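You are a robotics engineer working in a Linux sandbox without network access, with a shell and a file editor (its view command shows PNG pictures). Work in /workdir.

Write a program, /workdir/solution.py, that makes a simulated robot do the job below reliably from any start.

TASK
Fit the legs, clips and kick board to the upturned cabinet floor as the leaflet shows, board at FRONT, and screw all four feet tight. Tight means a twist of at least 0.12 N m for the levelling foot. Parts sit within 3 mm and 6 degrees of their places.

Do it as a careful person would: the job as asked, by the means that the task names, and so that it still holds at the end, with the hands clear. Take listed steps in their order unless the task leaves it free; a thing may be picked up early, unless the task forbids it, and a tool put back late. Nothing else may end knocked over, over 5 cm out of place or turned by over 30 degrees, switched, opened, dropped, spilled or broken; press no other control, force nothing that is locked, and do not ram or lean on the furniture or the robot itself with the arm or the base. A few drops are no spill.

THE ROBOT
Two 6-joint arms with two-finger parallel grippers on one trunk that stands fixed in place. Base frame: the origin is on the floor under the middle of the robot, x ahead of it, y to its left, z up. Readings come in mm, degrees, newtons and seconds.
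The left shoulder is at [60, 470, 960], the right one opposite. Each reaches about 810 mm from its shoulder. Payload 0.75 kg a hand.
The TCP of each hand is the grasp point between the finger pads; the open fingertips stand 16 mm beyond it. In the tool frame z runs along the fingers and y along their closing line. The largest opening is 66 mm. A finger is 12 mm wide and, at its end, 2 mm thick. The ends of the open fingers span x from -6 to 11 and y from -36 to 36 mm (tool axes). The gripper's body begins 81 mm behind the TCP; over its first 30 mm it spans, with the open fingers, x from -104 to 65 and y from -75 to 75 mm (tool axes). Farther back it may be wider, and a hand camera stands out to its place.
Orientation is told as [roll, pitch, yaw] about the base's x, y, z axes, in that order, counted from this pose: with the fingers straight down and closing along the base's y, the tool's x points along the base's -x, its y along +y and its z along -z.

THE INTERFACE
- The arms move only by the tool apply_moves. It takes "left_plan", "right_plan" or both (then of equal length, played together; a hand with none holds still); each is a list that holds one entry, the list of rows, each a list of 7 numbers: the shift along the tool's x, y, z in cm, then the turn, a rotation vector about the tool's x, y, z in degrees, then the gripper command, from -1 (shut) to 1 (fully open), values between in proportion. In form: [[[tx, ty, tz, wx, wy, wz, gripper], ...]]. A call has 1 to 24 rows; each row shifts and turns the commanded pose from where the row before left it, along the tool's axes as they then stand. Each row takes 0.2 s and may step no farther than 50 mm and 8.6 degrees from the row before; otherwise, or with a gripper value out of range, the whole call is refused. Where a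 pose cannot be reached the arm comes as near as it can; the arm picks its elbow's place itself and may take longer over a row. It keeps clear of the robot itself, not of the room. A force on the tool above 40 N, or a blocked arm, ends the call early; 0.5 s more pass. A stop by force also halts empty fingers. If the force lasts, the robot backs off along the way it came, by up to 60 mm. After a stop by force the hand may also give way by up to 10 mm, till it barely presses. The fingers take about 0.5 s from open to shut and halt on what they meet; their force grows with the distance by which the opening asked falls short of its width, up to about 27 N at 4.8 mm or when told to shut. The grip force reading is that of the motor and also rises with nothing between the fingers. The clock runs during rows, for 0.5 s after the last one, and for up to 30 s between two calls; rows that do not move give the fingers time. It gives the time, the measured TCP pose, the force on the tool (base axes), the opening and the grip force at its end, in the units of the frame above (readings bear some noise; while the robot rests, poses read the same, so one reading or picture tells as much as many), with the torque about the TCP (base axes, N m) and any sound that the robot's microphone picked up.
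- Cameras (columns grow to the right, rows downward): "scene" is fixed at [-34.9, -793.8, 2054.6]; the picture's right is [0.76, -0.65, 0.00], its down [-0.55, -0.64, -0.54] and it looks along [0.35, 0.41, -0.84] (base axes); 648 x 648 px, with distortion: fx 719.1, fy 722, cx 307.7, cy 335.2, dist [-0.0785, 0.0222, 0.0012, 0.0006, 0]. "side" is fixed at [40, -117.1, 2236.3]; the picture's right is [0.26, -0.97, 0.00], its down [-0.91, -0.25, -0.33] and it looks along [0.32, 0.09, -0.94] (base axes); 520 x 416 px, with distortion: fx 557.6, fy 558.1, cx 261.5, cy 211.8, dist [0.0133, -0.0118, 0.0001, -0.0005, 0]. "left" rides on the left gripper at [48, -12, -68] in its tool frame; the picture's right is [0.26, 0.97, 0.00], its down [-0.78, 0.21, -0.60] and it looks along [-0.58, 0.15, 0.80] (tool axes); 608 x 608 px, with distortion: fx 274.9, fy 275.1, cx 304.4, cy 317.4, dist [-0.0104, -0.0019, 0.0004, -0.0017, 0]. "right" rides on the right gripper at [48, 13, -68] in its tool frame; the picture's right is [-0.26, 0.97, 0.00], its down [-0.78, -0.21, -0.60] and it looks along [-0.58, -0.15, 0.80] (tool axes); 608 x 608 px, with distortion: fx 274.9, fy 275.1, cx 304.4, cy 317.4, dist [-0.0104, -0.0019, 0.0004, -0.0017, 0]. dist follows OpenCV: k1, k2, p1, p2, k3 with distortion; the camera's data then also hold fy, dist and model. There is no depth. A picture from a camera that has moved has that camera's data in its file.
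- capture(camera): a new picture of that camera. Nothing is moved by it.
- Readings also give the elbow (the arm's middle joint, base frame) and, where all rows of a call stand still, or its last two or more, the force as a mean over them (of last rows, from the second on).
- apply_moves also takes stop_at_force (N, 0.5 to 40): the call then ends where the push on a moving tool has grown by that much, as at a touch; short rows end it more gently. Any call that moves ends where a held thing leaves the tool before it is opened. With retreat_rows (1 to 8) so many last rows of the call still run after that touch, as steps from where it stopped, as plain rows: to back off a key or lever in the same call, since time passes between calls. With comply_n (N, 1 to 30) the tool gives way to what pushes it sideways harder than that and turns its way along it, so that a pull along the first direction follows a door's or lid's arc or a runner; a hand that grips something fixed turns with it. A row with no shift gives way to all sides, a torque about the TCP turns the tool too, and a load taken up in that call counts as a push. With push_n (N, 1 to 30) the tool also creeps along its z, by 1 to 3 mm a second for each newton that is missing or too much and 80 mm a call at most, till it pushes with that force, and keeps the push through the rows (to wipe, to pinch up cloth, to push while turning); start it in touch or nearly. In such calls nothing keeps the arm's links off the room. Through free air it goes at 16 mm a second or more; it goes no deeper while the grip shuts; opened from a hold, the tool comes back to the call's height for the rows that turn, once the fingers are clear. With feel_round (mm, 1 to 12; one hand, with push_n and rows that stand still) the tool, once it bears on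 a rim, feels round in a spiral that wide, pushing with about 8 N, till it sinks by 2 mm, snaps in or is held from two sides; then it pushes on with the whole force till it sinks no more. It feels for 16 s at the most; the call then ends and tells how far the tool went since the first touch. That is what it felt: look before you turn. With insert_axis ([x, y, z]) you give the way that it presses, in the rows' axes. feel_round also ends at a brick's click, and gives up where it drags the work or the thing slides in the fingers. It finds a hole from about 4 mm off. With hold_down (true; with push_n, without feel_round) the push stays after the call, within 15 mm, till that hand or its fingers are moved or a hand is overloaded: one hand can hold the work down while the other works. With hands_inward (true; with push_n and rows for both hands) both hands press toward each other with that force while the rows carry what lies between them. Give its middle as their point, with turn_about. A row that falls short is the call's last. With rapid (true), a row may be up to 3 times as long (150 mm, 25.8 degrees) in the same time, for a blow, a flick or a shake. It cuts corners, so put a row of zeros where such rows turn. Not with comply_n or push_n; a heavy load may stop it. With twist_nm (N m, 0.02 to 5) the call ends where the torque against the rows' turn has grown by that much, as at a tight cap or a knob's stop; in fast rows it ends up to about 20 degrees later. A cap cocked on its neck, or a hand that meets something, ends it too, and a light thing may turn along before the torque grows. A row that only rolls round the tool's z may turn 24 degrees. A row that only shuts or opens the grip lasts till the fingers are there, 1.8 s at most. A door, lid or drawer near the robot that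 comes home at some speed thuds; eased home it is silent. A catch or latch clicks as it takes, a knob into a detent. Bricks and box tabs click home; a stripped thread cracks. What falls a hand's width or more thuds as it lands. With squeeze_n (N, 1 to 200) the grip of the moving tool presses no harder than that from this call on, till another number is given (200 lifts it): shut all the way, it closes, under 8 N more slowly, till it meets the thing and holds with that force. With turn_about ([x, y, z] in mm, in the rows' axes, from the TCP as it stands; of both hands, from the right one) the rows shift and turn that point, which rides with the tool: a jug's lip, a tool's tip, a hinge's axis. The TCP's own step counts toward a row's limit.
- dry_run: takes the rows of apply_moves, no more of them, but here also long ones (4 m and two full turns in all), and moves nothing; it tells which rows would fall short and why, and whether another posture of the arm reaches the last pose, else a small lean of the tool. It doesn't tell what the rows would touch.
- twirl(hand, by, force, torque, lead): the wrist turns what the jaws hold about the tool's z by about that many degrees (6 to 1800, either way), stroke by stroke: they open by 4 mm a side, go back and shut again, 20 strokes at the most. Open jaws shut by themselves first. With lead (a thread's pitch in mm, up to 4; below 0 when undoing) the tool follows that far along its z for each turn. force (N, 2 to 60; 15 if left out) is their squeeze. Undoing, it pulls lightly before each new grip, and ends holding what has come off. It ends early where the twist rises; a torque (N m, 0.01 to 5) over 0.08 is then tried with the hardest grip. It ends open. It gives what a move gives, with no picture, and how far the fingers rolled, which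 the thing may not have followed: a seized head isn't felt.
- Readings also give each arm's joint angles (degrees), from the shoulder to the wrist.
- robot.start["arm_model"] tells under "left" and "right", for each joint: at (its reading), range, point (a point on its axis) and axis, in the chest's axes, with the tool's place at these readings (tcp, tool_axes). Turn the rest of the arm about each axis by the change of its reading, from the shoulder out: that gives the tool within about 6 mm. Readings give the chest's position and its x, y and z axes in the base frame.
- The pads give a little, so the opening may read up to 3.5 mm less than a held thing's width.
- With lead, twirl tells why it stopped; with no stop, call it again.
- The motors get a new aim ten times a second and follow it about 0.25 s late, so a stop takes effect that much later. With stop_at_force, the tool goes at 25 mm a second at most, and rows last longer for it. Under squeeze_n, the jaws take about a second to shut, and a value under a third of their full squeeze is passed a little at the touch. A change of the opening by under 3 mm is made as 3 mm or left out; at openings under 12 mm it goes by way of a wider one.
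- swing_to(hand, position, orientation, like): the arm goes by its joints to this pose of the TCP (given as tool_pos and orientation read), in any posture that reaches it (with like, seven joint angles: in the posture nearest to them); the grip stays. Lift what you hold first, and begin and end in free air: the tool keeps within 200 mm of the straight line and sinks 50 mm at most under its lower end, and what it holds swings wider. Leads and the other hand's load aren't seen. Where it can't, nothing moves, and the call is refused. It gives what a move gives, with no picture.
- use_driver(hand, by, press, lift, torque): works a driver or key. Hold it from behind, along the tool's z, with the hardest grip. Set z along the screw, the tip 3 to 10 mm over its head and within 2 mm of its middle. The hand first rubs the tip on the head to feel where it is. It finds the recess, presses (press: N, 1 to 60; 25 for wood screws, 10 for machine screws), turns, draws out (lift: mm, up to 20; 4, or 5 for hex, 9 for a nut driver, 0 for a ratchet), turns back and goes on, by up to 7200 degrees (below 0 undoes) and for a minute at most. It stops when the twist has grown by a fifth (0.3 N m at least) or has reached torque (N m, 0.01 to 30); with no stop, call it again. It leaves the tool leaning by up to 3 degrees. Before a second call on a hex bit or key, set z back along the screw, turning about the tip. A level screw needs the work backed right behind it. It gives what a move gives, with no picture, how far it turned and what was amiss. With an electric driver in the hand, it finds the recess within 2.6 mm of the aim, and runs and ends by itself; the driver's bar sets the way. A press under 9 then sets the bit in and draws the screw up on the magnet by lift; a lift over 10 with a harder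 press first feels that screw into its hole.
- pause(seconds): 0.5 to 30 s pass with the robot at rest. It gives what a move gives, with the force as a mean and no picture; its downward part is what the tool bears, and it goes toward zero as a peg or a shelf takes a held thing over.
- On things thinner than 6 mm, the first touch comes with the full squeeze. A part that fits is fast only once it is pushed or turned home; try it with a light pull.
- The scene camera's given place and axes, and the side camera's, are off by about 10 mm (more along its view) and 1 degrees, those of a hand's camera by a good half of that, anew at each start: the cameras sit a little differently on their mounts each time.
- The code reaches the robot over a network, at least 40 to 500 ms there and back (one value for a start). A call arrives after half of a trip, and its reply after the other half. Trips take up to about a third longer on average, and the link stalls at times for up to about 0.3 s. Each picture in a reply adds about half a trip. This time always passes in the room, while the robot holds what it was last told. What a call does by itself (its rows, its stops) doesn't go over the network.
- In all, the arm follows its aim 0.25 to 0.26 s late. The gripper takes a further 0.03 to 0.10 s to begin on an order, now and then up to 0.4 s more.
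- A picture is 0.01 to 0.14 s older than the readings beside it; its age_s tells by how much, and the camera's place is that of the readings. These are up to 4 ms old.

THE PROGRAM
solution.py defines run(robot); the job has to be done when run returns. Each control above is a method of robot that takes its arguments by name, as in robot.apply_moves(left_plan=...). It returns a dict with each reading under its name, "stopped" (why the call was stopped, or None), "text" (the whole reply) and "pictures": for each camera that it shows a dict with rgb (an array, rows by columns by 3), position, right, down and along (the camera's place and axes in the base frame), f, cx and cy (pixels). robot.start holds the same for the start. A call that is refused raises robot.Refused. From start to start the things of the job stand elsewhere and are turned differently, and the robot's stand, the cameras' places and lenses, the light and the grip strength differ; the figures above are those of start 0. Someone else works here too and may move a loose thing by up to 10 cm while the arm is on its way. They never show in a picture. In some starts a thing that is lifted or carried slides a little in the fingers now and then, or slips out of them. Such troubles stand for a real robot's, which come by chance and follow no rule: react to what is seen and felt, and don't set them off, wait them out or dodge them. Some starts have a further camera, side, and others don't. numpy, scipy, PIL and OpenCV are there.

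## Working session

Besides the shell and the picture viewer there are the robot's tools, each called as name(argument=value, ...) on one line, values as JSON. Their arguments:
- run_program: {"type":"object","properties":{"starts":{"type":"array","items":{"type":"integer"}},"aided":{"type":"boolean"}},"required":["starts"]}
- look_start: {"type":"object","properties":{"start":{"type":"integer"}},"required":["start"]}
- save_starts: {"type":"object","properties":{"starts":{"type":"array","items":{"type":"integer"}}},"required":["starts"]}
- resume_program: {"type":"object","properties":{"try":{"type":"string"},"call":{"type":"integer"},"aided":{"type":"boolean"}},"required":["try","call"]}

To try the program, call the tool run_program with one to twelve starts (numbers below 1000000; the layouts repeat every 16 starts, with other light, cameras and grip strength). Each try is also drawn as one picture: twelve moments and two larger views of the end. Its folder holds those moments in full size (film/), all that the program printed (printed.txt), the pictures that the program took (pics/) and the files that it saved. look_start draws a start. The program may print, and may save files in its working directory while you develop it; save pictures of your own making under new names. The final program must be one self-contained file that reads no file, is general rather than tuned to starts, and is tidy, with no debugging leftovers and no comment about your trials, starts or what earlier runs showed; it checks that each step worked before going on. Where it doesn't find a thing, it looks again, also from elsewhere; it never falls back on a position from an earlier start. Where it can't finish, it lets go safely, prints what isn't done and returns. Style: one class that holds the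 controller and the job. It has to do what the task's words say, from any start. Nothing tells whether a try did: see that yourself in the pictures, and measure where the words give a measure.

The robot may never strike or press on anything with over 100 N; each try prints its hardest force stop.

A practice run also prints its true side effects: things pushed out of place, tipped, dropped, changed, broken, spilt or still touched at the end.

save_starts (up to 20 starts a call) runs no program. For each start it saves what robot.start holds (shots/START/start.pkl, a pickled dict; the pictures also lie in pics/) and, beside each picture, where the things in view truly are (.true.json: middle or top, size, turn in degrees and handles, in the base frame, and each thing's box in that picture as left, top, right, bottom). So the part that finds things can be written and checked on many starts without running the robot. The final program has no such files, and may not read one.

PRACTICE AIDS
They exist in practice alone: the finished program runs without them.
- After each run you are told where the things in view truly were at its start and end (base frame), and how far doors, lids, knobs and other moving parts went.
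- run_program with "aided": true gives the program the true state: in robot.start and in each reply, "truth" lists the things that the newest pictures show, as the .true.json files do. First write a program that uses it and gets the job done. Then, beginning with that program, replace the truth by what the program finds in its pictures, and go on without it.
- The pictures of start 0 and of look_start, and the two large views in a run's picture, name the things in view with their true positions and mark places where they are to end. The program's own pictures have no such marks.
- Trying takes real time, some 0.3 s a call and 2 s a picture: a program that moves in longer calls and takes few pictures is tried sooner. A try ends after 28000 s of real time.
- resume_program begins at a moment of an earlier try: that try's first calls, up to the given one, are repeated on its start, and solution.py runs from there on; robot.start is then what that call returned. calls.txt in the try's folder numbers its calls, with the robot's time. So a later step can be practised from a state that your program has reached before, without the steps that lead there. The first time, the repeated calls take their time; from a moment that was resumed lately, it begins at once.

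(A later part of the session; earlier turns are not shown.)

```bash
cd /workdir && cat src/40_* src/50_*
```

```text
# ---------------------------------------------------------------- the controller and the job

class Setback(Exception):
    """A step that didn't work out."""


# Spread of an arm's errors: shift of its base, offsets of its joints, their flex under gravity,
# a fixed twist of the tool, and a twist that changes from place to place.
LOCAL_SPREAD = np.array([1.0, 1.0, 1.0, 0.25, 0.25, 0.25])
ARM_SPREAD = np.r_[3, 3, 3, 1, 1.2, 1.5, 2, 2, 2, 0.7, 0.7, 1.5, 2, 2, 2, 1, 1, 1, LOCAL_SPREAD]

# How far one picture is trusted: the weight of an edge point, the least error that it leaves in
# a thing's pose, the fewest points that count and the least share of them that must fit.
EDGE_WEIGHT = 1.0
SHAPE_SPREAD = np.array([0.15, 0.15, 0.25, 0.15, 0.15, 0.15])
FEW_POINTS, POOR_FIT, GOOD_FIT = 20, 0.35, 0.68

# How many things of each kind there are, in the order in which they are looked for.
COUNTS = dict(panel=1, board=1, leg=4, foot=4, clip=2)

# By how much a thing may have moved, along level axes: unnoticed between two looks, when pushed,
# when it came to lean on something and when it sank in the fingers.
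AT_REST, PUSHED = (0.1, 0.1, 0, 0, 0, 0.05), (7, 7, 0, 0, 0, 4)
LEANING, SUNK = (6, 6, 5, 12, 12, 8), (0.1, 0.1, 7, 0.3, 0.3, 0.1)

# The same along the tool's axes: unnoticed in the fingers, and when it slid there.
HELD, SLID = (0.1, 0.02, 0.1, 0.05, 0.2, 0.05), (4, 0.2, 4, 0.5, 8, 0.5)

# How closely each part keeps to its place once it is in.
SEATED = dict(leg=(0.3, 0.3, 0.1, 0.3, 0.3, 1), clip=(0.6, 0.6, 0.1, 0.3, 0.3, 20),
              board=(3, 5, 0.1, 0.5, 0.1, 3), foot=(0.5, 0.5, 3, 0.5, 0.5, 1000))

# By how much a clip or the board may have moved while other parts were put in.
DISTURBED = dict(clip=(0.5, 0.5, 0.3, 0.5, 0.5, 5), board=(1.5, 1.5, 0.5, 0.3, 0.5, 0.5))

# Poses from which the left hand, and mirrored the right one, views the table: place, heading, tilt.
SURVEY = [((400, 170, 1020), -30, -5), ((470, 330, 990), -15, 5), ((520, 220, 970), -10, 25),
          ((420, 80, 980), 0, 20)]
SEARCH = SURVEY + [((x, y, 990), -10, 0) for y in (100, 230, 360, 490) for x in (380, 490, 570) if x - y < 450]

# Where a part is tried when it doesn't go in as seen: shifts (mm) and turns (degrees).
RETRIES = [(0, 0, 0), (0, 0, 0), (0, 0, 1), (0, 0, -1), (1, 0, 0), (-1, 0, 0), (0, 1, 0), (0, -1, 0)]

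# The squeezes (N) that run a foot down and that tighten it, at which the pads slip before the
# panel turns, and the twist (N m) that tells that it is tight.
RUNNING, TIGHTENING, TIGHT = 8, 11, 0.2


class Fitter:
    def __init__(self, robot):
        self.robot, self.reading = robot, robot.start
        self.covariance = np.zeros((0, 0))
        self.things, self.disproved, self.bare = [], [], np.zeros(GRID.shape[:2], np.uint8)
        self.lost_at = self.sought_at = np.array([500.0, 0.0])
        self.arms = [self.new_arm(side) for side in ('left', 'right')]
        self.steps = [Record(kind=kind, name=' '.join(socket + (kind,)), place=seat(kind, socket), thing=None,
                             done=False, failures=0) for kind, socket in ORDER]

    # ------------------------------------------------------------ what is known

    def new_slots(self, spread):
        start = len(self.covariance)
        self.covariance = np.pad(self.covariance, (0, len(spread)))
        self.covariance[start:, start:] = np.diag(np.square(spread))
        return slice(start, start + len(spread))

    def new_arm(self, side):
        start = self.robot.start
        shoulder = np.add(start['chest position'], start['arm_model'][side]['point'][1])
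        mount = inv(self.read_pose(side)) @ read_picture(start['pictures'][side]).told
        return Record(kind='arm', side=side, shoulder=shoulder, slots=self.new_slots(ARM_SPREAD),
                      errors=np.zeros(len(ARM_SPREAD)), q=inverse(shoulder, self.read_pose(side)),
                      told_mount=mount, mount=mount, command=None, opening=FULL_OPENING, held=None,
                      trim=np.zeros(6), outward=np.sign(shoulder[1]), parked=False)

    def new_thing(self, kind, T, spread, parent=None):
        """A thing at pose T on its parent: the room (None), the panel or an arm."""
        thing = Record(kind=kind, slots=self.new_slots(spread), parent=parent, local=T, fitted=False,
                       share=0.0, points=0, trust=0.0, doubt=0, votes=np.zeros(len(SPINS.get(kind, ()))))
        self.things.append(thing)
        return thing

    def forget(self, thing):
        self.lost_at = self.pose_of(thing)[:2, 3]
        self.things = [other for other in self.things if other is not thing]

    def snapshot(self):
        return (self.covariance.copy(), list(self.things),
                [(body, dict(vars(body))) for body in self.arms + self.things])

    def restore(self, snapshot):
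        self.covariance, self.things = snapshot[0].copy(), list(snapshot[1])
        for body, fields in snapshot[2]:
            vars(body).update(fields)

    def knows(self, thing):
        return any(thing is other for other in self.things)

    def all_of(self, kind):
        return [thing for thing in self.things if thing.kind == kind]

    @property
    def panel(self):
        return self.all_of('panel')[0]

    def read_pose(self, side):
        axes = Rotation.from_euler('xyz', self.reading[side + '_orientation'], degrees=True)
        return pose(self.reading[side + '_tool_pos'], axes.as_matrix() @ FINGERS_DOWN)

    def true_tool(self, arm, q, errors=None):
        e = arm.errors if errors is None else errors
        q = q + e[3:9]
        q[[1, 2, 4]] += e[9:12] * levers(arm.shoulder, q, 120)[[1, 2, 4]] / (0.5, 0.3, 0.08)
        return forward(arm.shoulder + e[:3], q) @ twist(e[12:18] + e[18:])

    def joints_for(self, arm, T):
        """The joint readings at which the tool truly has this pose."""
        q = inverse(arm.shoulder, T, REACH)
        for _ in range(3):
            q = inverse(arm.shoulder, T @ inv(self.true_tool(arm, q)) @ forward(arm.shoulder, q), REACH)
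        return q

    def pose_of(self, body):
        if body.kind == 'arm':
            return self.true_tool(body, body.q)
        return body.local if body.parent is None else self.pose_of(body.parent) @ body.local

    def errors_of(self, body):
        """The twist of a body in its own frame for each unit of the filter's state."""
        E = np.zeros((6, len(self.covariance)))
        if body.kind == 'arm':
            back = inv(self.pose_of(body))
            E[:, body.slots] = np.transpose([
                untwist(back @ self.true_tool(body, body.q, body.errors + step)) / 0.01
                for step in 0.01 * np.eye(len(body.errors))])
        else:
            E[:, body.slots] = np.eye(6)
            if body.parent is not None:
                E += adjoint(inv(body.local)) @ self.errors_of(body.parent)
        return E

    def errors_between(self, thing, other):
        """The same for a thing as it is seen from another body, or from the room."""
        if other is None:
            return self.errors_of(thing)
        return (self.errors_of(thing)
                - adjoint(inv(self.pose_of(thing)) @ self.pose_of(other)) @ self.errors_of(other))

    def nudge(self, change):
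        for arm in self.arms:
            arm.errors = arm.errors + change[arm.slots]
        for thing in self.things:
            thing.local = thing.local @ twist(change[thing.slots])

    def loosen(self, thing, spread, axes=None):
        """The thing may have moved by about this much, along level axes or the given ones."""
        T = self.pose_of(thing)
        turn = adjoint(inv(T) @ (upright(T[:3, 3], yaw_of(T)) if axes is None else axes))
        self.covariance[thing.slots, thing.slots] += turn @ np.diag(np.square(spread)) @ turn.T

    def reparent(self, thing, parent):
        change = np.eye(len(self.covariance))
        change[thing.slots] = self.errors_between(thing, parent)
        T = self.pose_of(thing)
        thing.parent, thing.local = parent, T if parent is None else inv(self.pose_of(parent)) @ T
        self.covariance = change @ self.covariance @ change.T

    def turn(self, thing, angle):
        """Takes the thing to be turned about its own axis by about this angle."""
        change, turn = np.eye(len(self.covariance)), upright((0, 0, 0), angle)
        change[thing.slots, thing.slots] = adjoint(inv(turn))
        thing.local, self.covariance = thing.local @ turn, change @ self.covariance @ change.T
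        thing.votes = np.roll(thing.votes, -round(angle / SPINS[thing.kind][1]))
        if thing.kind != 'board':
            self.loosen(thing, (0.3, 0.3, 0, 0, 0, 4), self.pose_of(thing))

    def constrain(self, thing, misses, spread):
        """Takes in that these functions of the thing's pose on its parent are about zero."""
        now = np.array(misses(thing.local))
        H = np.zeros((len(now), len(self.covariance)))
        H[:, thing.slots] = np.transpose([(misses(thing.local @ twist(step)) - now) / 0.01
                                          for step in 0.01 * np.eye(6)])
        P = self.covariance
        gain = P @ H.T @ np.linalg.inv(H @ P @ H.T + np.diag(np.square(spread)))
        self.covariance = P - gain @ H @ P
        self.nudge(-gain @ now)

    def lay(self, thing, T, spread=0.1):
        """Takes in that the thing rests at the height and tilt of this pose on its parent."""
        tilt = 0.002 if stands(T) else 0.03
        self.constrain(thing, lambda U: U[2] - T[2], (tilt, tilt, tilt, spread if stands(T) else 1.0))

    def moved_to(self, arm, read):
        """Takes in a new reading; the farther the arm went, the less of its local error stays."""
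        step = untwist(inv(forward(arm.shoulder, arm.q)) @ read)
        kept = np.exp(-np.linalg.norm(step[:3]) / 150 - np.linalg.norm(step[3:]) / 30 - 0.01)
        local = slice(arm.slots.stop - 6, arm.slots.stop)
        arm.q = inverse(arm.shoulder, read)
        arm.errors[-6:] *= kept
        self.covariance[local] *= kept
        self.covariance[:, local] *= kept
        self.covariance[local, local] += (1 - kept ** 2) * np.diag(LOCAL_SPREAD ** 2)

    # ------------------------------------------------------------ moving

    def note(self, arm, reply):
        self.reading = reply
        self.moved_to(arm, self.read_pose(arm.side))

    def width(self, arm):
        return self.reading[arm.side + '_width']

    def slack(self, arm, q, sense=0, push=0):
        """By how much the joints' aims must lead them: against sag, friction and a push down."""
        lever = levers(arm.shoulder, q, 120)
        lead = SAG * lever + (FRICTION + FRICTION_BY_LOAD * np.abs(lever)) * sense
        weight = PARTS[arm.held.kind].weight if arm.held else 0
        return lead + (push - weight) * levers(arm.shoulder, q) / STIFFNESS

    def command_for(self, arm, aim):
        T = forward(arm.shoulder, aim)
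        return pose(T[:3, 3] + arm.trim[:3], twist(arm.trim)[:3, :3] @ T[:3, :3])

    def take_over(self, arm):
        """Makes the commanded pose known by commanding the pose that the arm has."""
        T = self.command_for(arm, arm.q + self.slack(arm, arm.q))
        angles = Rotation.from_matrix(T[:3, :3] @ FINGERS_DOWN).as_euler('xyz', degrees=True)
        arm.command = T
        try:
            self.note(arm, self.robot.swing_to(hand=arm.side, position=T[:3, 3].tolist(),
                                               orientation=angles.tolist()))
        except self.robot.Refused:
            arm.command = self.read_pose(arm.side)

    def send(self, arm, steps, halts=0, **options):
        """Commands pairs of joint aims (None: as before) and finger opening; tells why, if the robot
        broke off. A stretched arm goes slowly, and goes on if its own friction reads as a force."""
        rows, owners, arm.parked = [], [], False
        for owner, (aim, opening) in enumerate(steps):
            start, goal = arm.command, arm.command if aim is None else self.command_for(arm, aim)
            step, pace = untwist(inv(start) @ goal), 49 if aim is None else np.interp(aim[2], (38, 62), (12, 49))
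            count = int(max(np.linalg.norm(step[:3]) / pace, np.linalg.norm(step[3:]) / 8.5)) + 1
            for k in range(1, count + 1):
                T = between(start, goal, k / count)
                row = untwist(inv(arm.command) @ T) / (10, 10, 10, 1, 1, 1)
                rows.append(row.tolist() + [float(2 * opening / FULL_OPENING - 1)])
                owners.append(owner)
                arm.command, arm.opening = T, opening
        for k in range(0, len(rows), 24):
            self.note(arm, self.robot.apply_moves(**{arm.side + '_plan': [rows[k:k + 24]]}, **options))
            stopped = self.reading['stopped'] or ''
            why = stopped or next((key for key in self.reading if 'out of reach' in key), '')
            if why:
                self.take_over(arm)
            self.check_grip(arm)
            row = re.search(r'row (\d+)', stopped)
            if row and halts < 8 and ('left the tool' in stopped or 'force' in stopped and arm.q[2] < 58):
                return self.send(arm, steps[owners[max(k + int(row[1]) - 2, 0)]:], halts + 1, **options)
            if stopped and 'torque grew' not in stopped:
                raise Setback(stopped.split(';')[0])
            if why:
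                return why
        return ''

    def check_grip(self, arm):
        thing = arm.held
        if thing and self.width(arm) < PARTS[thing.kind].widths[0]:
            arm.held, thing.doubt = None, 1
            self.forget(thing)
            raise Setback(f'a {thing.kind} slipped out of the fingers')

    def aims(self, arm, path, push=0):
        """Aims that lead the joints along a path, and the way that each joint went last."""
        aims, start, sense = [], arm.q, np.zeros(6)
        for q in path:
            going = np.abs(q - start) > 0.04
            sense, start = np.where(going, np.sign(q - start), sense), np.where(going, q, start)
            aims.append(q + self.slack(arm, q, sense, push))
        return aims, sense

    def follow(self, arm, path, opening=None, push=0, **options):
        """Moves along joint positions and rests at the last; the fingers open first."""
        opening = arm.opening if opening is None else opening
        aims = [arm.q + self.slack(arm, arm.q)] * 3 * (opening > arm.opening) + self.aims(arm, path, push)[0]
        aims += [None, path[-1] + self.slack(arm, path[-1])]
        return self.send(arm, [(aim, opening) for aim in aims], **options)

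    def line(self, arm, start, goal, step=30):
        """Joint positions along a straight move of the tool."""
        move = untwist(inv(start) @ goal)
        count = int(max(np.linalg.norm(move[:3]) / step, np.linalg.norm(move[3:]) / 6)) + 1
        return [self.joints_for(arm, between(start, goal, k / count)) for k in range(1, count + 1)]

    def arc(self, arm, start, goal):
        """Joint positions along a move in which all joints turn evenly."""
        poses = [forward(arm.shoulder, q) for q in np.linspace(start, goal, 9)]
        steps = np.array([untwist(inv(A) @ B) for A, B in zip(poses, poses[1:])])
        longest = 8 * np.linalg.norm(steps.reshape(-1, 2, 3), axis=2).max(0)
        count = int(max(*longest / (40, 7), np.abs(goal - start).max() / 12)) + 1
        return list(np.linspace(start, goal, count + 1)[1:])

    def relax(self, arm):
        """Takes the push off whatever the hand touches."""
        self.send(arm, [(arm.q + self.slack(arm, arm.q), arm.opening), (None, arm.opening)])

    def set_fingers(self, arm, opening, rows=3, **options):
        self.send(arm, [(None, opening)] * rows, **options)

    def check_reach(self, arm, T):
        if np.linalg.norm(self.true_tool(arm, self.joints_for(arm, T))[:3, 3] - T[:3, 3]) > 3:
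            raise Setback('the hand cannot reach the place')

    def shift(self, arm, T, step=30, **options):
        return self.follow(arm, self.line(arm, self.pose_of(arm), T, step), **options)

    def miss(self, arm, T):
        """How far the tool is from a pose: sideways, upward and in angle."""
        now = self.pose_of(arm)
        return (np.linalg.norm(now[:2, 3] - T[:2, 3]), now[2, 3] - T[2, 3],
                np.linalg.norm(untwist(inv(now) @ T)[3:]))

    def dip(self, arm, start, T):
        """Joint positions that come down to a pose in the same way each time."""
        outward = unit((T[:3, 3] - arm.shoulder) * (1, 1, 0))
        above = pose(2.5 * np.cross((0, 0, 1), outward) + (0, 0, 7)) @ T
        there = self.line(arm, start, above, 10)
        return there + there[-1:] + self.line(arm, above, T, 4)

    def trim(self, arm, T):
        """Shifts the arm's commands by half of what the tool still lacks to a pose."""
        now = self.pose_of(arm)
        lack = np.r_[T[:3, 3] - now[:3, 3], untwist(T @ inv(now))[3:]]
        limit = np.array([6, 6, 6, 1.5, 1.5, 1.5])
        arm.trim = np.clip(arm.trim + 0.5 * np.clip(lack, -limit / 2, limit / 2), -limit, limit)

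    def settle(self, arm, T, sideways=0.8, upward=2.0, angle=1.0):
        """Brings the soft joints truly to a pose: the same dip misses it alike each time."""
        self.check_reach(arm, T)
        for k, ease in enumerate((1, 1, 1, 1, 1.5, 2, 2.5, 3, 3.5)):
            if k > 1:
                self.trim(arm, T)
            if k:
                self.follow(arm, self.dip(arm, self.pose_of(arm), T))
            log('   settle', np.array(self.miss(arm, T)), arm.trim)
            if (np.abs(self.miss(arm, T)) < np.multiply((sideways, upward, angle), ease)).all():
                return
        raise Setback('the hand is held up')

    def sink(self, arm, T):
        """Goes down to a pose in stages, so that anything in the way is met gently."""
        height = self.miss(arm, T)[1]
        for left in np.linspace(height, 0, int(abs(height) / 24) + 2)[1:]:
            self.shift(arm, raised(T, left), 10)
            if self.miss(arm, T)[1] > left + 6:
                self.shift(arm, raised(T, left), 10)
            if self.miss(arm, T)[1] > left + 6:
                raise Setback('something is in the way of the hand')

    def rise(self, arm, height):
        self.shift(arm, raised(self.pose_of(arm), height), 10)

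    def press(self, arm, T, force):
        """Sinks to a pose and pushes there with about this force; gives the height that is left."""
        path = self.line(arm, self.pose_of(arm), T, 4)
        aims, sense = self.aims(arm, path)
        pushes = np.linspace(0, force, int(force / 3) + 2)[1:].tolist() + [force] * 2
        aims += [path[-1] + self.slack(arm, path[-1], sense, push) for push in pushes]
        self.send(arm, [(aim, arm.opening) for aim in aims])
        log('   pressed', np.array(self.miss(arm, T)), self.reading[arm.side + '_force'])
        return self.miss(arm, T)[1]
```

```bash
cd /workdir && cat src/60_* src/70_*
```

```text
    # ------------------------------------------------------------ seeing

    def capture(self, arm):
        view = read_picture(self.robot.capture(camera=arm.side)['pictures'][arm.side])
        view.read, view.opening = view.told @ inv(arm.told_mount), self.width(arm)
        return view

    def camera(self, arm):
        return self.pose_of(arm) @ arm.mount

    def scene(self, arm, things=None):
        back = inv(self.camera(arm))
        return [(thing.kind, back @ self.pose_of(thing)) for thing in (self.things if things is None else things)]

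    def outline(self, arm, view, thing):
        """The thing's pose in the camera and its visible edges."""
        others = [other for other in self.things if other is not thing and (other.fitted or not other.doubt)]
        scene = self.scene(arm, [thing] + others) + [('table', inv(self.camera(arm)) @ pose((0, 0, TABLE_Z)))]
        return scene[0][1], contour(view, scene, 0)

    def correct(self, arm, view, chosen):
        """Moves all poses until the outlines of the chosen things fit, and notes how well they do."""
        size = len(self.covariance)
        change, spread, visible = np.zeros(size), self.covariance, []
        for thing in chosen:
            T, outline = self.outline(arm, view, thing)
            thing.points = 0
            if len(outline.points) < FEW_POINTS:
                continue
            J, E = twist_rows(edge_rows(view, T, outline, 1), T), self.errors_between(thing, arm)
            visible.append(Record(thing=thing, errors=E))
            S = E @ spread @ E.T
            if np.mean((J @ S * J).sum(1)) > 1.5 ** 2:
                step, support = align(view, T, outline, 2 * S)
                if support > 0.25:
                    A = 30 * J.T @ J / len(J)
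                    gain = spread @ E.T @ np.linalg.solve(np.eye(6) + A @ S, A)
                    self.nudge(gain @ step)
                    change, spread = change + gain @ step, spread - gain @ E @ spread
        for k, reach in enumerate((4, 4, 3, 2.5, 2.5, 2.5)):
            information, pull = np.zeros((size, size)), np.zeros(size)
            for item, (_, T) in zip(visible, self.scene(arm, [item.thing for item in visible])):
                if k % 3 == 0:
                    item.outline, item.thing.points = self.outline(arm, view, item.thing)[1], 0
                if len(item.outline.points) >= FEW_POINTS:
                    rows, E = edge_rows(view, T, item.outline, reach), item.errors
                    J = twist_rows(rows, T)
                    weighted = J.T * rows.weight * EDGE_WEIGHT
                    limit = np.linalg.inv(np.eye(6) + weighted @ J * SHAPE_SPREAD ** 2)
                    information += E.T @ limit @ weighted @ J @ E
                    pull -= E.T @ limit @ weighted @ rows.miss
                    item.thing.share, item.thing.points = rows.fits.mean(), len(J)
            spread = np.linalg.solve(np.eye(size) + self.covariance @ information, self.covariance)
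            step = spread @ (pull + information @ change) - change
            self.nudge(step)
            change += step
        self.covariance = (spread + spread.T) / 2

    def fit(self, arm, view):
        """Corrects the filter by a picture, leaving out the things that don't fit it."""
        before, chosen, poor = self.snapshot(), self.things, []
        while True:
            self.correct(arm, view, chosen)
            worse = [(thing, thing.share, thing.points) for thing in chosen if self.missed(thing)]
            if not worse:
                return
            chosen, poor = [thing for thing in chosen if self.seen(thing)], poor + worse
            self.restore(before)
            for thing in self.things:
                thing.points = 0
            for thing, share, points in poor:
                thing.share, thing.points = share, points

    def seen(self, thing):
        return thing.points > 0 and thing.share >= POOR_FIT

    def missed(self, thing):
        return thing.points > 0 and thing.share < POOR_FIT

    def merit(self, arm, view, thing):
        """Edge points that fit count for a pose, and those that don't count against it."""
        T, outline = self.outline(arm, view, thing)
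        return (edge_rows(view, T, outline, 2.5).fits - 0.6).sum() if len(outline.points) else 0.0

    def best_turn(self, arm, view, thing):
        """Adds up, look by look, how well a part's edges fit at each turn about its own axis;
        gives the turn at which they fit clearly better, else 0."""
        start, angles, votes = thing.local, SPINS[thing.kind], thing.votes
        for k, angle in enumerate(angles):
            thing.local = start @ upright((0, 0, 0), angle)
            votes[k] += self.merit(arm, view, thing)
        thing.local = start
        votes[:] = np.maximum(votes - votes.max(), -15)
        return wrapped(angles[np.argmax(votes)], PARTS[thing.kind].period) if votes[0] < -2 else 0

    def floor(self):
        """The height of the table or the panel at each cell of the grid."""
        height = np.full(GRID.shape[:2], TABLE_Z)
        for panel in self.all_of('panel'):
            local = apply(inv(self.pose_of(panel)), np.dstack([GRID, height]))
            height[(np.abs(local[..., :2]) < BOUNDS['panel'].high[:2]).all(2)] += PANEL_TOP
        return height

    def try_seed(self, arm, view, kind, T):
        """Adds a thing near pose T if its outline fits the picture there; a first board has a rest."""
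        before, board, fallen = self.snapshot(), kind == 'board', self.may_have_fallen(kind, T[:2, 3])
        thing = self.new_thing(kind, inv(self.pose_of(arm)) @ T, (3, 7 if board else 3, 3, 5, 5, 4), arm)
        self.loosen(thing, (0, 0, 25, 0, 0, 0), facing(T[:3, 3], self.camera(arm)[:3, 3]))
        self.loosen(thing, np.multiply((3, 3, 0, 0, 0, 8), not stands(T)))
        self.reparent(thing, None)
        self.lay(thing, T, 6 if board else 0.05)
        new = [thing]
        if board and not self.all_of('rest'):
            new.append(self.new_thing('rest', pose((0, 0, -REST_HEIGHT)), (1, 2, 0.1, 0, 0, 0.5), thing))
            self.reparent(new[1], None)
            self.constrain(new[1], lambda U: [U[2, 3] - TABLE_Z], [0.1])
        prior = self.snapshot()
        self.correct(arm, view, new)
        turn = kind in SPINS and thing.points and thing.share > 0.25 and self.best_turn(arm, view, thing)
        if turn:
            turn += yaw_of(inv(T) @ thing.local)
            self.restore(prior)
            self.turn(thing, turn)
            self.correct(arm, view, new)
        for _ in range(2 * (fallen and thing.share > 0.3)):
            flat, merit = self.snapshot(), self.merit(arm, view, thing)
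            self.loosen(thing, LEANING)
            self.correct(arm, view, [thing])
            if self.merit(arm, view, thing) < merit + 0.15 * max(thing.points, 60):
                self.restore(flat)
                break
        log('    seed', kind, T[:2, 3], thing.share, thing.points)
        found = self.pose_of(thing)
        needed = GOOD_FIT + 0.1 * sum(np.linalg.norm(found[:3, 3] - other[:3, 3]) < 20
                                      and found[:3, 2] @ other[:3, 2] > 0.8 for other in self.disproved)
        if thing.points >= 50 and thing.share > needed and (kind != 'foot' or self.like_foot(arm, view, thing)):
            thing.trust = thing.share
            return thing
        self.restore(before)

    def rating(self, arm, view, kind, T):
        """How well such a thing would fit the picture near pose T."""
        before = self.snapshot()
        thing = self.may_stand(kind, T) and self.try_seed(arm, view, kind, T)
        self.restore(before)
        return (thing.share - 0.6) * thing.points if thing else 0

    def like_foot(self, arm, view, foot):
        """A foot's top is plain, but for the hollow that shows when it stands on its head."""
        T = self.pose_of(foot)
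        top = np.vstack([ring(radius, [FOOT_HEIGHT * stands(T)], radius // 2 + 3) for radius in (3, 10, 17)])
        return abs(T[2, 2]) < 0.7 or is_plain(view, apply(inv(self.camera(arm)) @ T, top)) == stands(T)

    def find(self, arm, view, kinds):
        """Looks for more things of these kinds; each takes the place of one that was missed."""
        likeness = likenesses(view, self.camera(arm))
        self.bare |= on_grid(view, self.camera(arm), likeness['table'], TABLE_Z, 0) > 0.7
        for kind in kinds:
            poses = list(self.candidates(arm, view, likeness, kind))
            if not all(map(stands, poses)):
                poses.sort(key=lambda T: -self.rating(arm, view, kind, T))
            for T in poses:
                if sum(thing.doubt == 0 for thing in self.all_of(kind)) >= COUNTS[kind] + (COUNTS[kind] > 1):
                    break
                thing = self.may_stand(kind, T) and self.try_seed(arm, view, kind, T)
                if thing:
                    self.welcome(thing)

    def suggested(self, arm, view, likeness, kind, stance):
        """The poses in this stance at which the colours suggest one more such thing."""
        known = [thing for thing in self.things if thing.doubt == 0 and (thing.kind != 'panel' or kind == 'board')]
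        leaflets = [('leaflet', T @ LEAFLET) for _, T in self.scene(arm, self.all_of('panel'))]
        mask = covered(view, self.scene(arm, known) + leaflets) & (kind != 'panel')
        masked = {material: np.where(mask, UNSEEN, image) for material, image in likeness.items()}
        floor = np.full(GRID.shape[:2], TABLE_Z) if kind in ('panel', 'board') else self.floor()
        return seeds(view, self.camera(arm), masked, kind, floor, stance)[:COUNTS[kind] + 2]

    def candidates(self, arm, view, likeness, kind):
        """Poses at which to try such a thing: standing, and after a setback also at its empty seats
        and fallen near where one was lost."""
        for T in self.suggested(arm, view, likeness, kind, np.eye(4)):
            yield raised(T, REST_HEIGHT * (kind == 'board'))
        for step in self.steps:
            if step.failures and step.kind == kind and step.thing is None and self.all_of('panel'):
                yield self.pose_of(self.panel) @ step.place
        for stance in FALLEN[kind].poses if kind in FALLEN and self.may_have_fallen(kind, self.lost_at) else ():
            for T in self.suggested(arm, view, likeness, kind, stance):
                if self.may_have_fallen(kind, T[:2, 3]):
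                    yield T
                    yield T @ inv(stance) @ upright((0, 0, 0), 180) @ stance

    def may_have_fallen(self, kind, place):
        return (kind in PARTS and kind in self.lacking() and any(step.failures for step in self.steps)
                and np.linalg.norm(place - self.lost_at) < 400)

    def may_stand(self, kind, T):
        """Whether a thing can be there: not inside another one, and over the table, whose far
        part may be lost in glare."""
        middle = apply(T, [(0, 0, 30 if T[2, 3] > TABLE_Z + PANEL_TOP + 2 and stands(T) else 12)])
        inside = [gaps(thing.kind, self.pose_of(thing), middle)[0] < 8 for thing in self.things
                  if thing.doubt == 0 and thing.kind != 'rest' and (thing.kind == kind or not thing.fitted)]
        margin = max(cv2.pointPolygonTest(self.table(), (middle[0, 0] - back, middle[0, 1]), True) for back in (0, 150))
        return kind == 'panel' or (margin > -10 or kind == 'clip') and not any(inside)

    def welcome(self, thing):
        """Lets a newly found thing replace the nearest one of its kind that was missed."""
        T = self.pose_of(thing)
        rivals = sorted(((np.linalg.norm(self.pose_of(other)[:2, 3] - T[:2, 3]), k, other)
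                         for k, other in enumerate(self.all_of(thing.kind)) if other.doubt and not other.fitted))
        if rivals and (rivals[0][0] < 30 or len(self.all_of(thing.kind)) > COUNTS[thing.kind]):
            for child in self.things:
                if child.parent is rivals[0][2]:
                    child.parent = thing
            self.forget(rivals[0][2])

    def reconsider(self, arm, view, prior, thing, gain, change):
        """Fits the picture anew after a change to the prior, which stays if the thing gains that much."""
        unchanged, merit = self.snapshot(), self.merit(arm, view, thing)
        self.restore(prior)
        change()
        changed = self.snapshot()
        self.fit(arm, view)
        log('    again', thing.kind, gain, merit, self.merit(arm, view, thing), thing.share)
        if self.seen(thing) and thing.share > 0.55 and self.merit(arm, view, thing) > merit + gain:
            return changed
        self.restore(unchanged)
        return prior

    def possible_moves(self, arm, thing):
        """How the thing may have moved, each after the share of fitting points below which that is
        tried and the share that it must gain."""
        if thing is arm.held:
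            return [(0.85, 0.1, SUNK), (0.55, 0.3, SLID, self.pose_of(arm))]
        knocked = thing.kind in PARTS and any(step.failures for step in self.steps)
        return [(GOOD_FIT, 0.15, PUSHED)] + [(0.55, 0.3, LEANING)] * knocked

    def study(self, arm, view, search=()):
        """Takes in a picture: follows the things that moved a little and looks for those that are gone."""
        self.moved_to(arm, view.read)
        hide_fingers(view, arm.mount, view.opening)
        loose = [thing for thing in self.things if not thing.fitted]
        for thing in loose:
            self.loosen(thing, *((HELD, self.pose_of(arm)) if thing is arm.held else (AT_REST,)))
        prior = self.snapshot()
        self.fit(arm, view)
        for thing in loose:
            sure = thing.kind != 'leg' and thing is arm.held or thing.kind == 'clip' and thing.share > 0.85
            if thing.kind in SPINS and thing.points and not sure:
                turn = self.best_turn(arm, view, thing)
                if turn:
                    prior = self.reconsider(arm, view, prior, thing, -1, lambda: self.turn(thing, turn))
            for share, gain, *move in self.possible_moves(arm, thing):
                if thing.points >= 30 and thing.share < share:
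                    prior = self.reconsider(arm, view, prior, thing, gain * max(thing.points, 45),
                                            lambda: self.loosen(thing, *move))
        for thing in self.things:
            if self.seen(thing):
                thing.doubt = 0
                thing.trust += min(thing.points / 200, 0.4) * (thing.share - thing.trust)
            elif thing.points >= 40 and np.linalg.norm(self.scene(arm, [thing])[0][1][:3, 3]) < 330:
                thing.doubt, self.lost_at = thing.doubt + 1, self.pose_of(thing)[:2, 3]
        gone = {thing.kind for thing in loose if thing.doubt and thing.points and thing is not arm.held}
        kinds = [kind for kind in COUNTS if kind in gone or kind in search]
        if kinds:
            self.find(arm, view, kinds)
        for thing in loose:
            if thing.doubt > 3 and thing.kind in PARTS and thing is not arm.held:
                self.forget(thing)

    def look(self, arm, search=()):
        view = self.capture(arm)
        self.study(arm, view, search)
        return view
    # ------------------------------------------------------------ planning

    def obstacles(self, without=None):
        return ([(thing.kind, self.pose_of(thing)) for thing in self.things if thing is not without]
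                + [('table', pose((0, 0, TABLE_Z)))]
                + [('leaflet', self.pose_of(panel) @ LEAFLET) for panel in self.all_of('panel')])

    def room(self, arm, tools, opening, obstacles, load=()):
        """The gaps that the hand and the points of its load leave to each obstacle at each pose."""
        points = np.vstack([hand_points(opening), np.reshape(load, (-1, 3))])
        cloud = (points @ tools[:, :3, :3].transpose(0, 2, 1) + tools[:, None, :3, 3]).reshape(-1, 3)
        return np.array([gaps(kind, T, cloud).reshape(len(tools), -1).min(1) for kind, T in obstacles])

    def strain(self, arm, tools, tilt):
        """A cost for each tool pose: of nearing the joints' limits, of a twisted wrist, of another tilt."""
        e, fingers = arm.errors, tools[:, :3, 2]
        q = inverse(arm.shoulder + e[:3], tools @ inv(twist(e[12:18]))) - e[3:9] - (0, e[9], e[10], 0, 0, 0)
        spare = np.minimum(q - JOINT_LOW, JOINT_HIGH - q) / JOINT_EASE
        outward = unit((tools[:, :3, 3] - HAND * fingers - arm.shoulder) * (1, 1, 0))
        twisted = np.degrees(np.arccos((np.cross(tools[:, :3, 1], (0, 0, 1)) * outward).sum(1).clip(-1, 1)))
        tilted = np.degrees(np.arccos(-fingers[:, 2].clip(-1, 1)))
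        cost = (5 * np.exp(-spare.clip(-1)).sum(1) + (twisted / 50) ** 2 + ((tilted - tilt) / 20) ** 2
                + (tools[:, 2, 1] / 0.15) ** 2)
        return np.where((spare.min(1) > -0.5) & (twisted < 150), cost, np.inf)

    def grips_of(self, thing):
        return (PARTS if stands(self.pose_of(thing)) else FALLEN)[thing.kind].grips

    def grip_costs(self, arm, thing, T, rough=False):
        """The cost of each grip on the thing at pose T; a rough one leaves the surroundings out."""
        part, own = PARTS[thing.kind], self.grips_of(thing)
        tools = T @ own.poses
        cost = np.full(tools.shape[:2], np.inf)
        usable = (tools[..., 2, 2] < -0.4) & (np.abs(tools[..., 2, 1]) < 0.45)
        cost[usable] = self.strain(arm, tools[usable], part.tilt)
        usable = cost < 20
        if usable.any() and not rough:
            room = self.room(arm, tools[usable], part.opening, self.obstacles(thing))
            around = self.room(arm, tools[usable], part.opening, [(thing.kind, T)])[0]
            cost[usable] += np.where((room.min(0) > 3) & (around > 3), crowding(room), np.inf)
        return np.where(usable, cost + own.cost, np.inf)

    def family_costs(self, thing, T, rough=False):
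        """For both arms, the least cost among grips that differ only by a turn that doesn't matter."""
        costs = np.array([self.grip_costs(arm, thing, T, rough) for arm in self.arms])
        if not stands(T):
            costs[:] = costs.min(1, keepdims=True)
        return costs.reshape(2, 360 // PARTS[thing.kind].period, -1).min(1)

    def table(self):
        """The outline of the table as far as it was seen bare."""
        bare = cv2.morphologyEx(self.bare, cv2.MORPH_OPEN, np.ones((7, 7), np.uint8))
        count, labels = cv2.connectedComponents(cv2.dilate(bare, np.ones((9, 9), np.uint8)))
        widest = np.argmax(np.bincount(labels[bare > 0], minlength=count))
        corners = [apply(self.pose_of(panel), HULLS['panel'])[:, :2] for panel in self.all_of('panel')]
        points = np.vstack([GRID[(labels == widest) & (bare > 0)], GRID[50, 230], *corners])
        return cv2.convexHull(points.astype(np.float32))

    def spots(self, thing):
        """Poses on the panel and on the table at which the thing would stand firmly, or lie if it isn't upright."""
        panel, table, here = self.pose_of(self.panel), self.table(), self.pose_of(thing)
        base = block([0], (-50, 50), [0]) if thing.kind == 'board' else np.zeros((1, 3))
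        stances = [(np.eye(4), PARTS[thing.kind].yaws, 20, base)]
        if not stands(here):
            stances.append((FALLEN[thing.kind].poses[0], range(0, 360, 30), 40, block((-30, 30), [0], [0])))
        elif PARTS[thing.kind].period == 360:
            stances.append((np.eye(4), [yaw_of(inv(panel) @ here)], 20, base))
        for stance, yaws, pace, base in stances:
            for spot in (upright(p, yaw) for p in block(range(-205, 120, pace), range(-340, 341, pace), [0])
                         for yaw in yaws):
                if (np.abs(apply(spot, base)) <= (118 if thing.kind == 'board' else 108, 125, 0)).all():
                    yield panel @ raised(spot, PANEL_TOP) @ stance
                elif all(cv2.pointPolygonTest(table, p[:2].tolist(), True) > 30 for p in apply(panel @ spot, base)):
                    yield panel @ spot @ stance

    def is_free(self, thing, T, reserved=()):
        hull = apply(T, HULLS[thing.kind])
        hull[:, 2] = hull[:, 2].clip(hull[:, 2].min() + 8)
        return all(gaps(kind, other, hull).min() > 6 for kind, other in self.obstacles(thing) + list(reserved))

    def plan_route(self, thing, goal):
        """The first carry on the thing's best way to the goal, which may lead over spots between."""
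        places, own = [self.pose_of(thing), goal], self.grips_of(thing)
        costs = np.array([self.family_costs(thing, T) for T in places])
        costs[1] += np.resize(8.0 * own.blind, costs.shape[2])
        if costs[0].min() < np.inf and costs.sum(0).min() >= DETOUR + 2 * costs.min((1, 2)).sum():
            places += self.spots(thing)
            costs = np.array(list(costs) + [self.family_costs(thing, T, True) + 1.5 for T in places[2:]])
        costs, checked = costs.reshape(len(places), -1), {0, 1}
        while True:
            cost, choice, route = cheapest_route(costs)
            if cost == np.inf:
                return Record(cost=cost)
            if checked.issuperset(route):
                break
            k = next(k for k in route if k not in checked)
            costs[k] = self.family_costs(thing, places[k]).ravel() if self.is_free(thing, places[k]) else np.inf
            checked.add(k)
        side, family = divmod(choice, costs.shape[1] // 2)
        families = costs.shape[1] // 2 if stands(places[0]) else len(own.cost)
        alike = self.grip_costs(self.arms[side], thing, places[0]).reshape(-1, families)[:, family % families]
        grip = own.poses.reshape(-1, families, 4, 4)[np.argmin(alike), family % families]
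        return Record(cost=cost, arm=self.arms[side], grip=grip, spot=places[route[0]] if route else None)

    def hold_costs(self, arm, places):
        """The cost of bringing the thing in the hand to each of these poses."""
        part, tools = PARTS[arm.held.kind], np.array(places) @ inv(arm.held.local)
        cost = self.strain(arm, tools, np.degrees(np.arccos(-tools[:, 2, 2].clip(-1, 1))))
        usable = cost < 30
        if usable.any():
            room = self.room(arm, tools[usable], part.opening, self.obstacles(arm.held))
            cost[usable] += np.where(room.min(0) > 1, crowding(room), np.inf)
        return np.where(cost < 30, cost, np.inf)

    def best_like(self, arm, place):
        """Of the poses on the panel that are as good as this one, the best for the thing in the hand,
        and its cost; on its side, the thing is to lie between level fingers."""
        closing = np.degrees(np.arctan2(*arm.held.local[1, :2]))
        turns = range(0, 360, PARTS[arm.held.kind].period) if stands(place) else (closing, closing + 180)
        alike = np.array([place @ upright((0, 0, 0), turn) for turn in turns])
        cost = self.hold_costs(arm, self.pose_of(self.panel) @ alike)
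        return alike[np.argmin(cost)], cost.min()

    def plan_view(self, point, things):
        """The arm and its pose from which most is seen of these things around a point."""
        best, view = Record(cost=np.inf), read_picture(self.robot.start['pictures']['left'])
        hide_fingers(view, self.arms[0].mount, FULL_OPENING)
        for arm in self.arms:
            bearing = np.degrees(np.arctan2(*(point - arm.shoulder)[1::-1]))
            tools = np.array([hand_pose(point, bearing + turn, tilt) @ pose((-12, 0, -distance))
                              for turn in (-60, -30, 0, 30, 60) for tilt in (0, 15, 30, 45) for distance in (75, 115)])
            room = self.room(arm, tools, FULL_OPENING, self.obstacles())
            costs = np.where(room.min(0) > 12, self.strain(arm, tools, 20), np.inf) + arm.parked
            for cost, tool in zip(costs[costs < 6], tools[costs < 6]):
                back = inv(tool @ arm.mount)
                scene = [(thing.kind, back @ self.pose_of(thing)) for thing in things + self.things]
                cost += sum(400 / (10 + len(contour(view, scene, i).points)) for i in range(len(things)))
                if cost < best.cost:
                    best = Record(cost=cost, arm=arm, tool=tool)
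        return best

    def plan_strokes(self, foot):
        """The arm, its grip on the foot and the widest good range of headings for turning it."""
        axis = upright(apply(self.pose_of(self.panel), (*foot.local[:2, 3], FOOT_END)))
        best = Record(cost=np.inf)
        for arm in self.arms:
            costs = self.grip_costs(arm, foot, axis)
            for span in range(2, 15):
                windows = np.array([np.roll(costs, k, 0) for k in range(span + 1)])
                total = (windows.max(0) + windows.mean(0)) / 2 + 45 / span
                first, variant = np.unravel_index(np.argmin(total), total.shape)
                if total[first, variant] < best.cost:
                    best = Record(cost=total[first, variant], arm=arm, first=10 * first, span=10 * span,
                                  grip=PARTS['foot'].grips.poses[0, variant])
        return best

    def travel(self, arm, goal, opening=None):
        """Goes up, across at the lowest height that clears everything, and down to the goal."""
        start, obstacles = self.pose_of(arm), self.obstacles(arm.held)
        load = apply(arm.held.local, HULLS[arm.held.kind]) if arm.held else ()
        for height in np.arange(min(start[2, 3], goal[2, 3]), TABLE_Z + 330, 15).tolist() + [TABLE_Z + 330]:
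            up, over = (raised(T, max(0, height - T[2, 3])) for T in (start, goal))
            corner = self.joints_for(arm, up)
            across = self.arc(arm, corner, self.joints_for(arm, over))
            tools = np.array([self.true_tool(arm, q) for q in [corner] + across])
            if self.room(arm, tools, FULL_OPENING, obstacles, load).min() > 22:
                break
        rise = self.line(arm, start, up) + [corner] if up[2, 3] > start[2, 3] else []
        sink = [across[-1]] + self.line(arm, over, goal) if over[2, 3] > goal[2, 3] else []
        arm.trim = np.zeros(6)
        self.follow(arm, rise + across + sink, opening)
```

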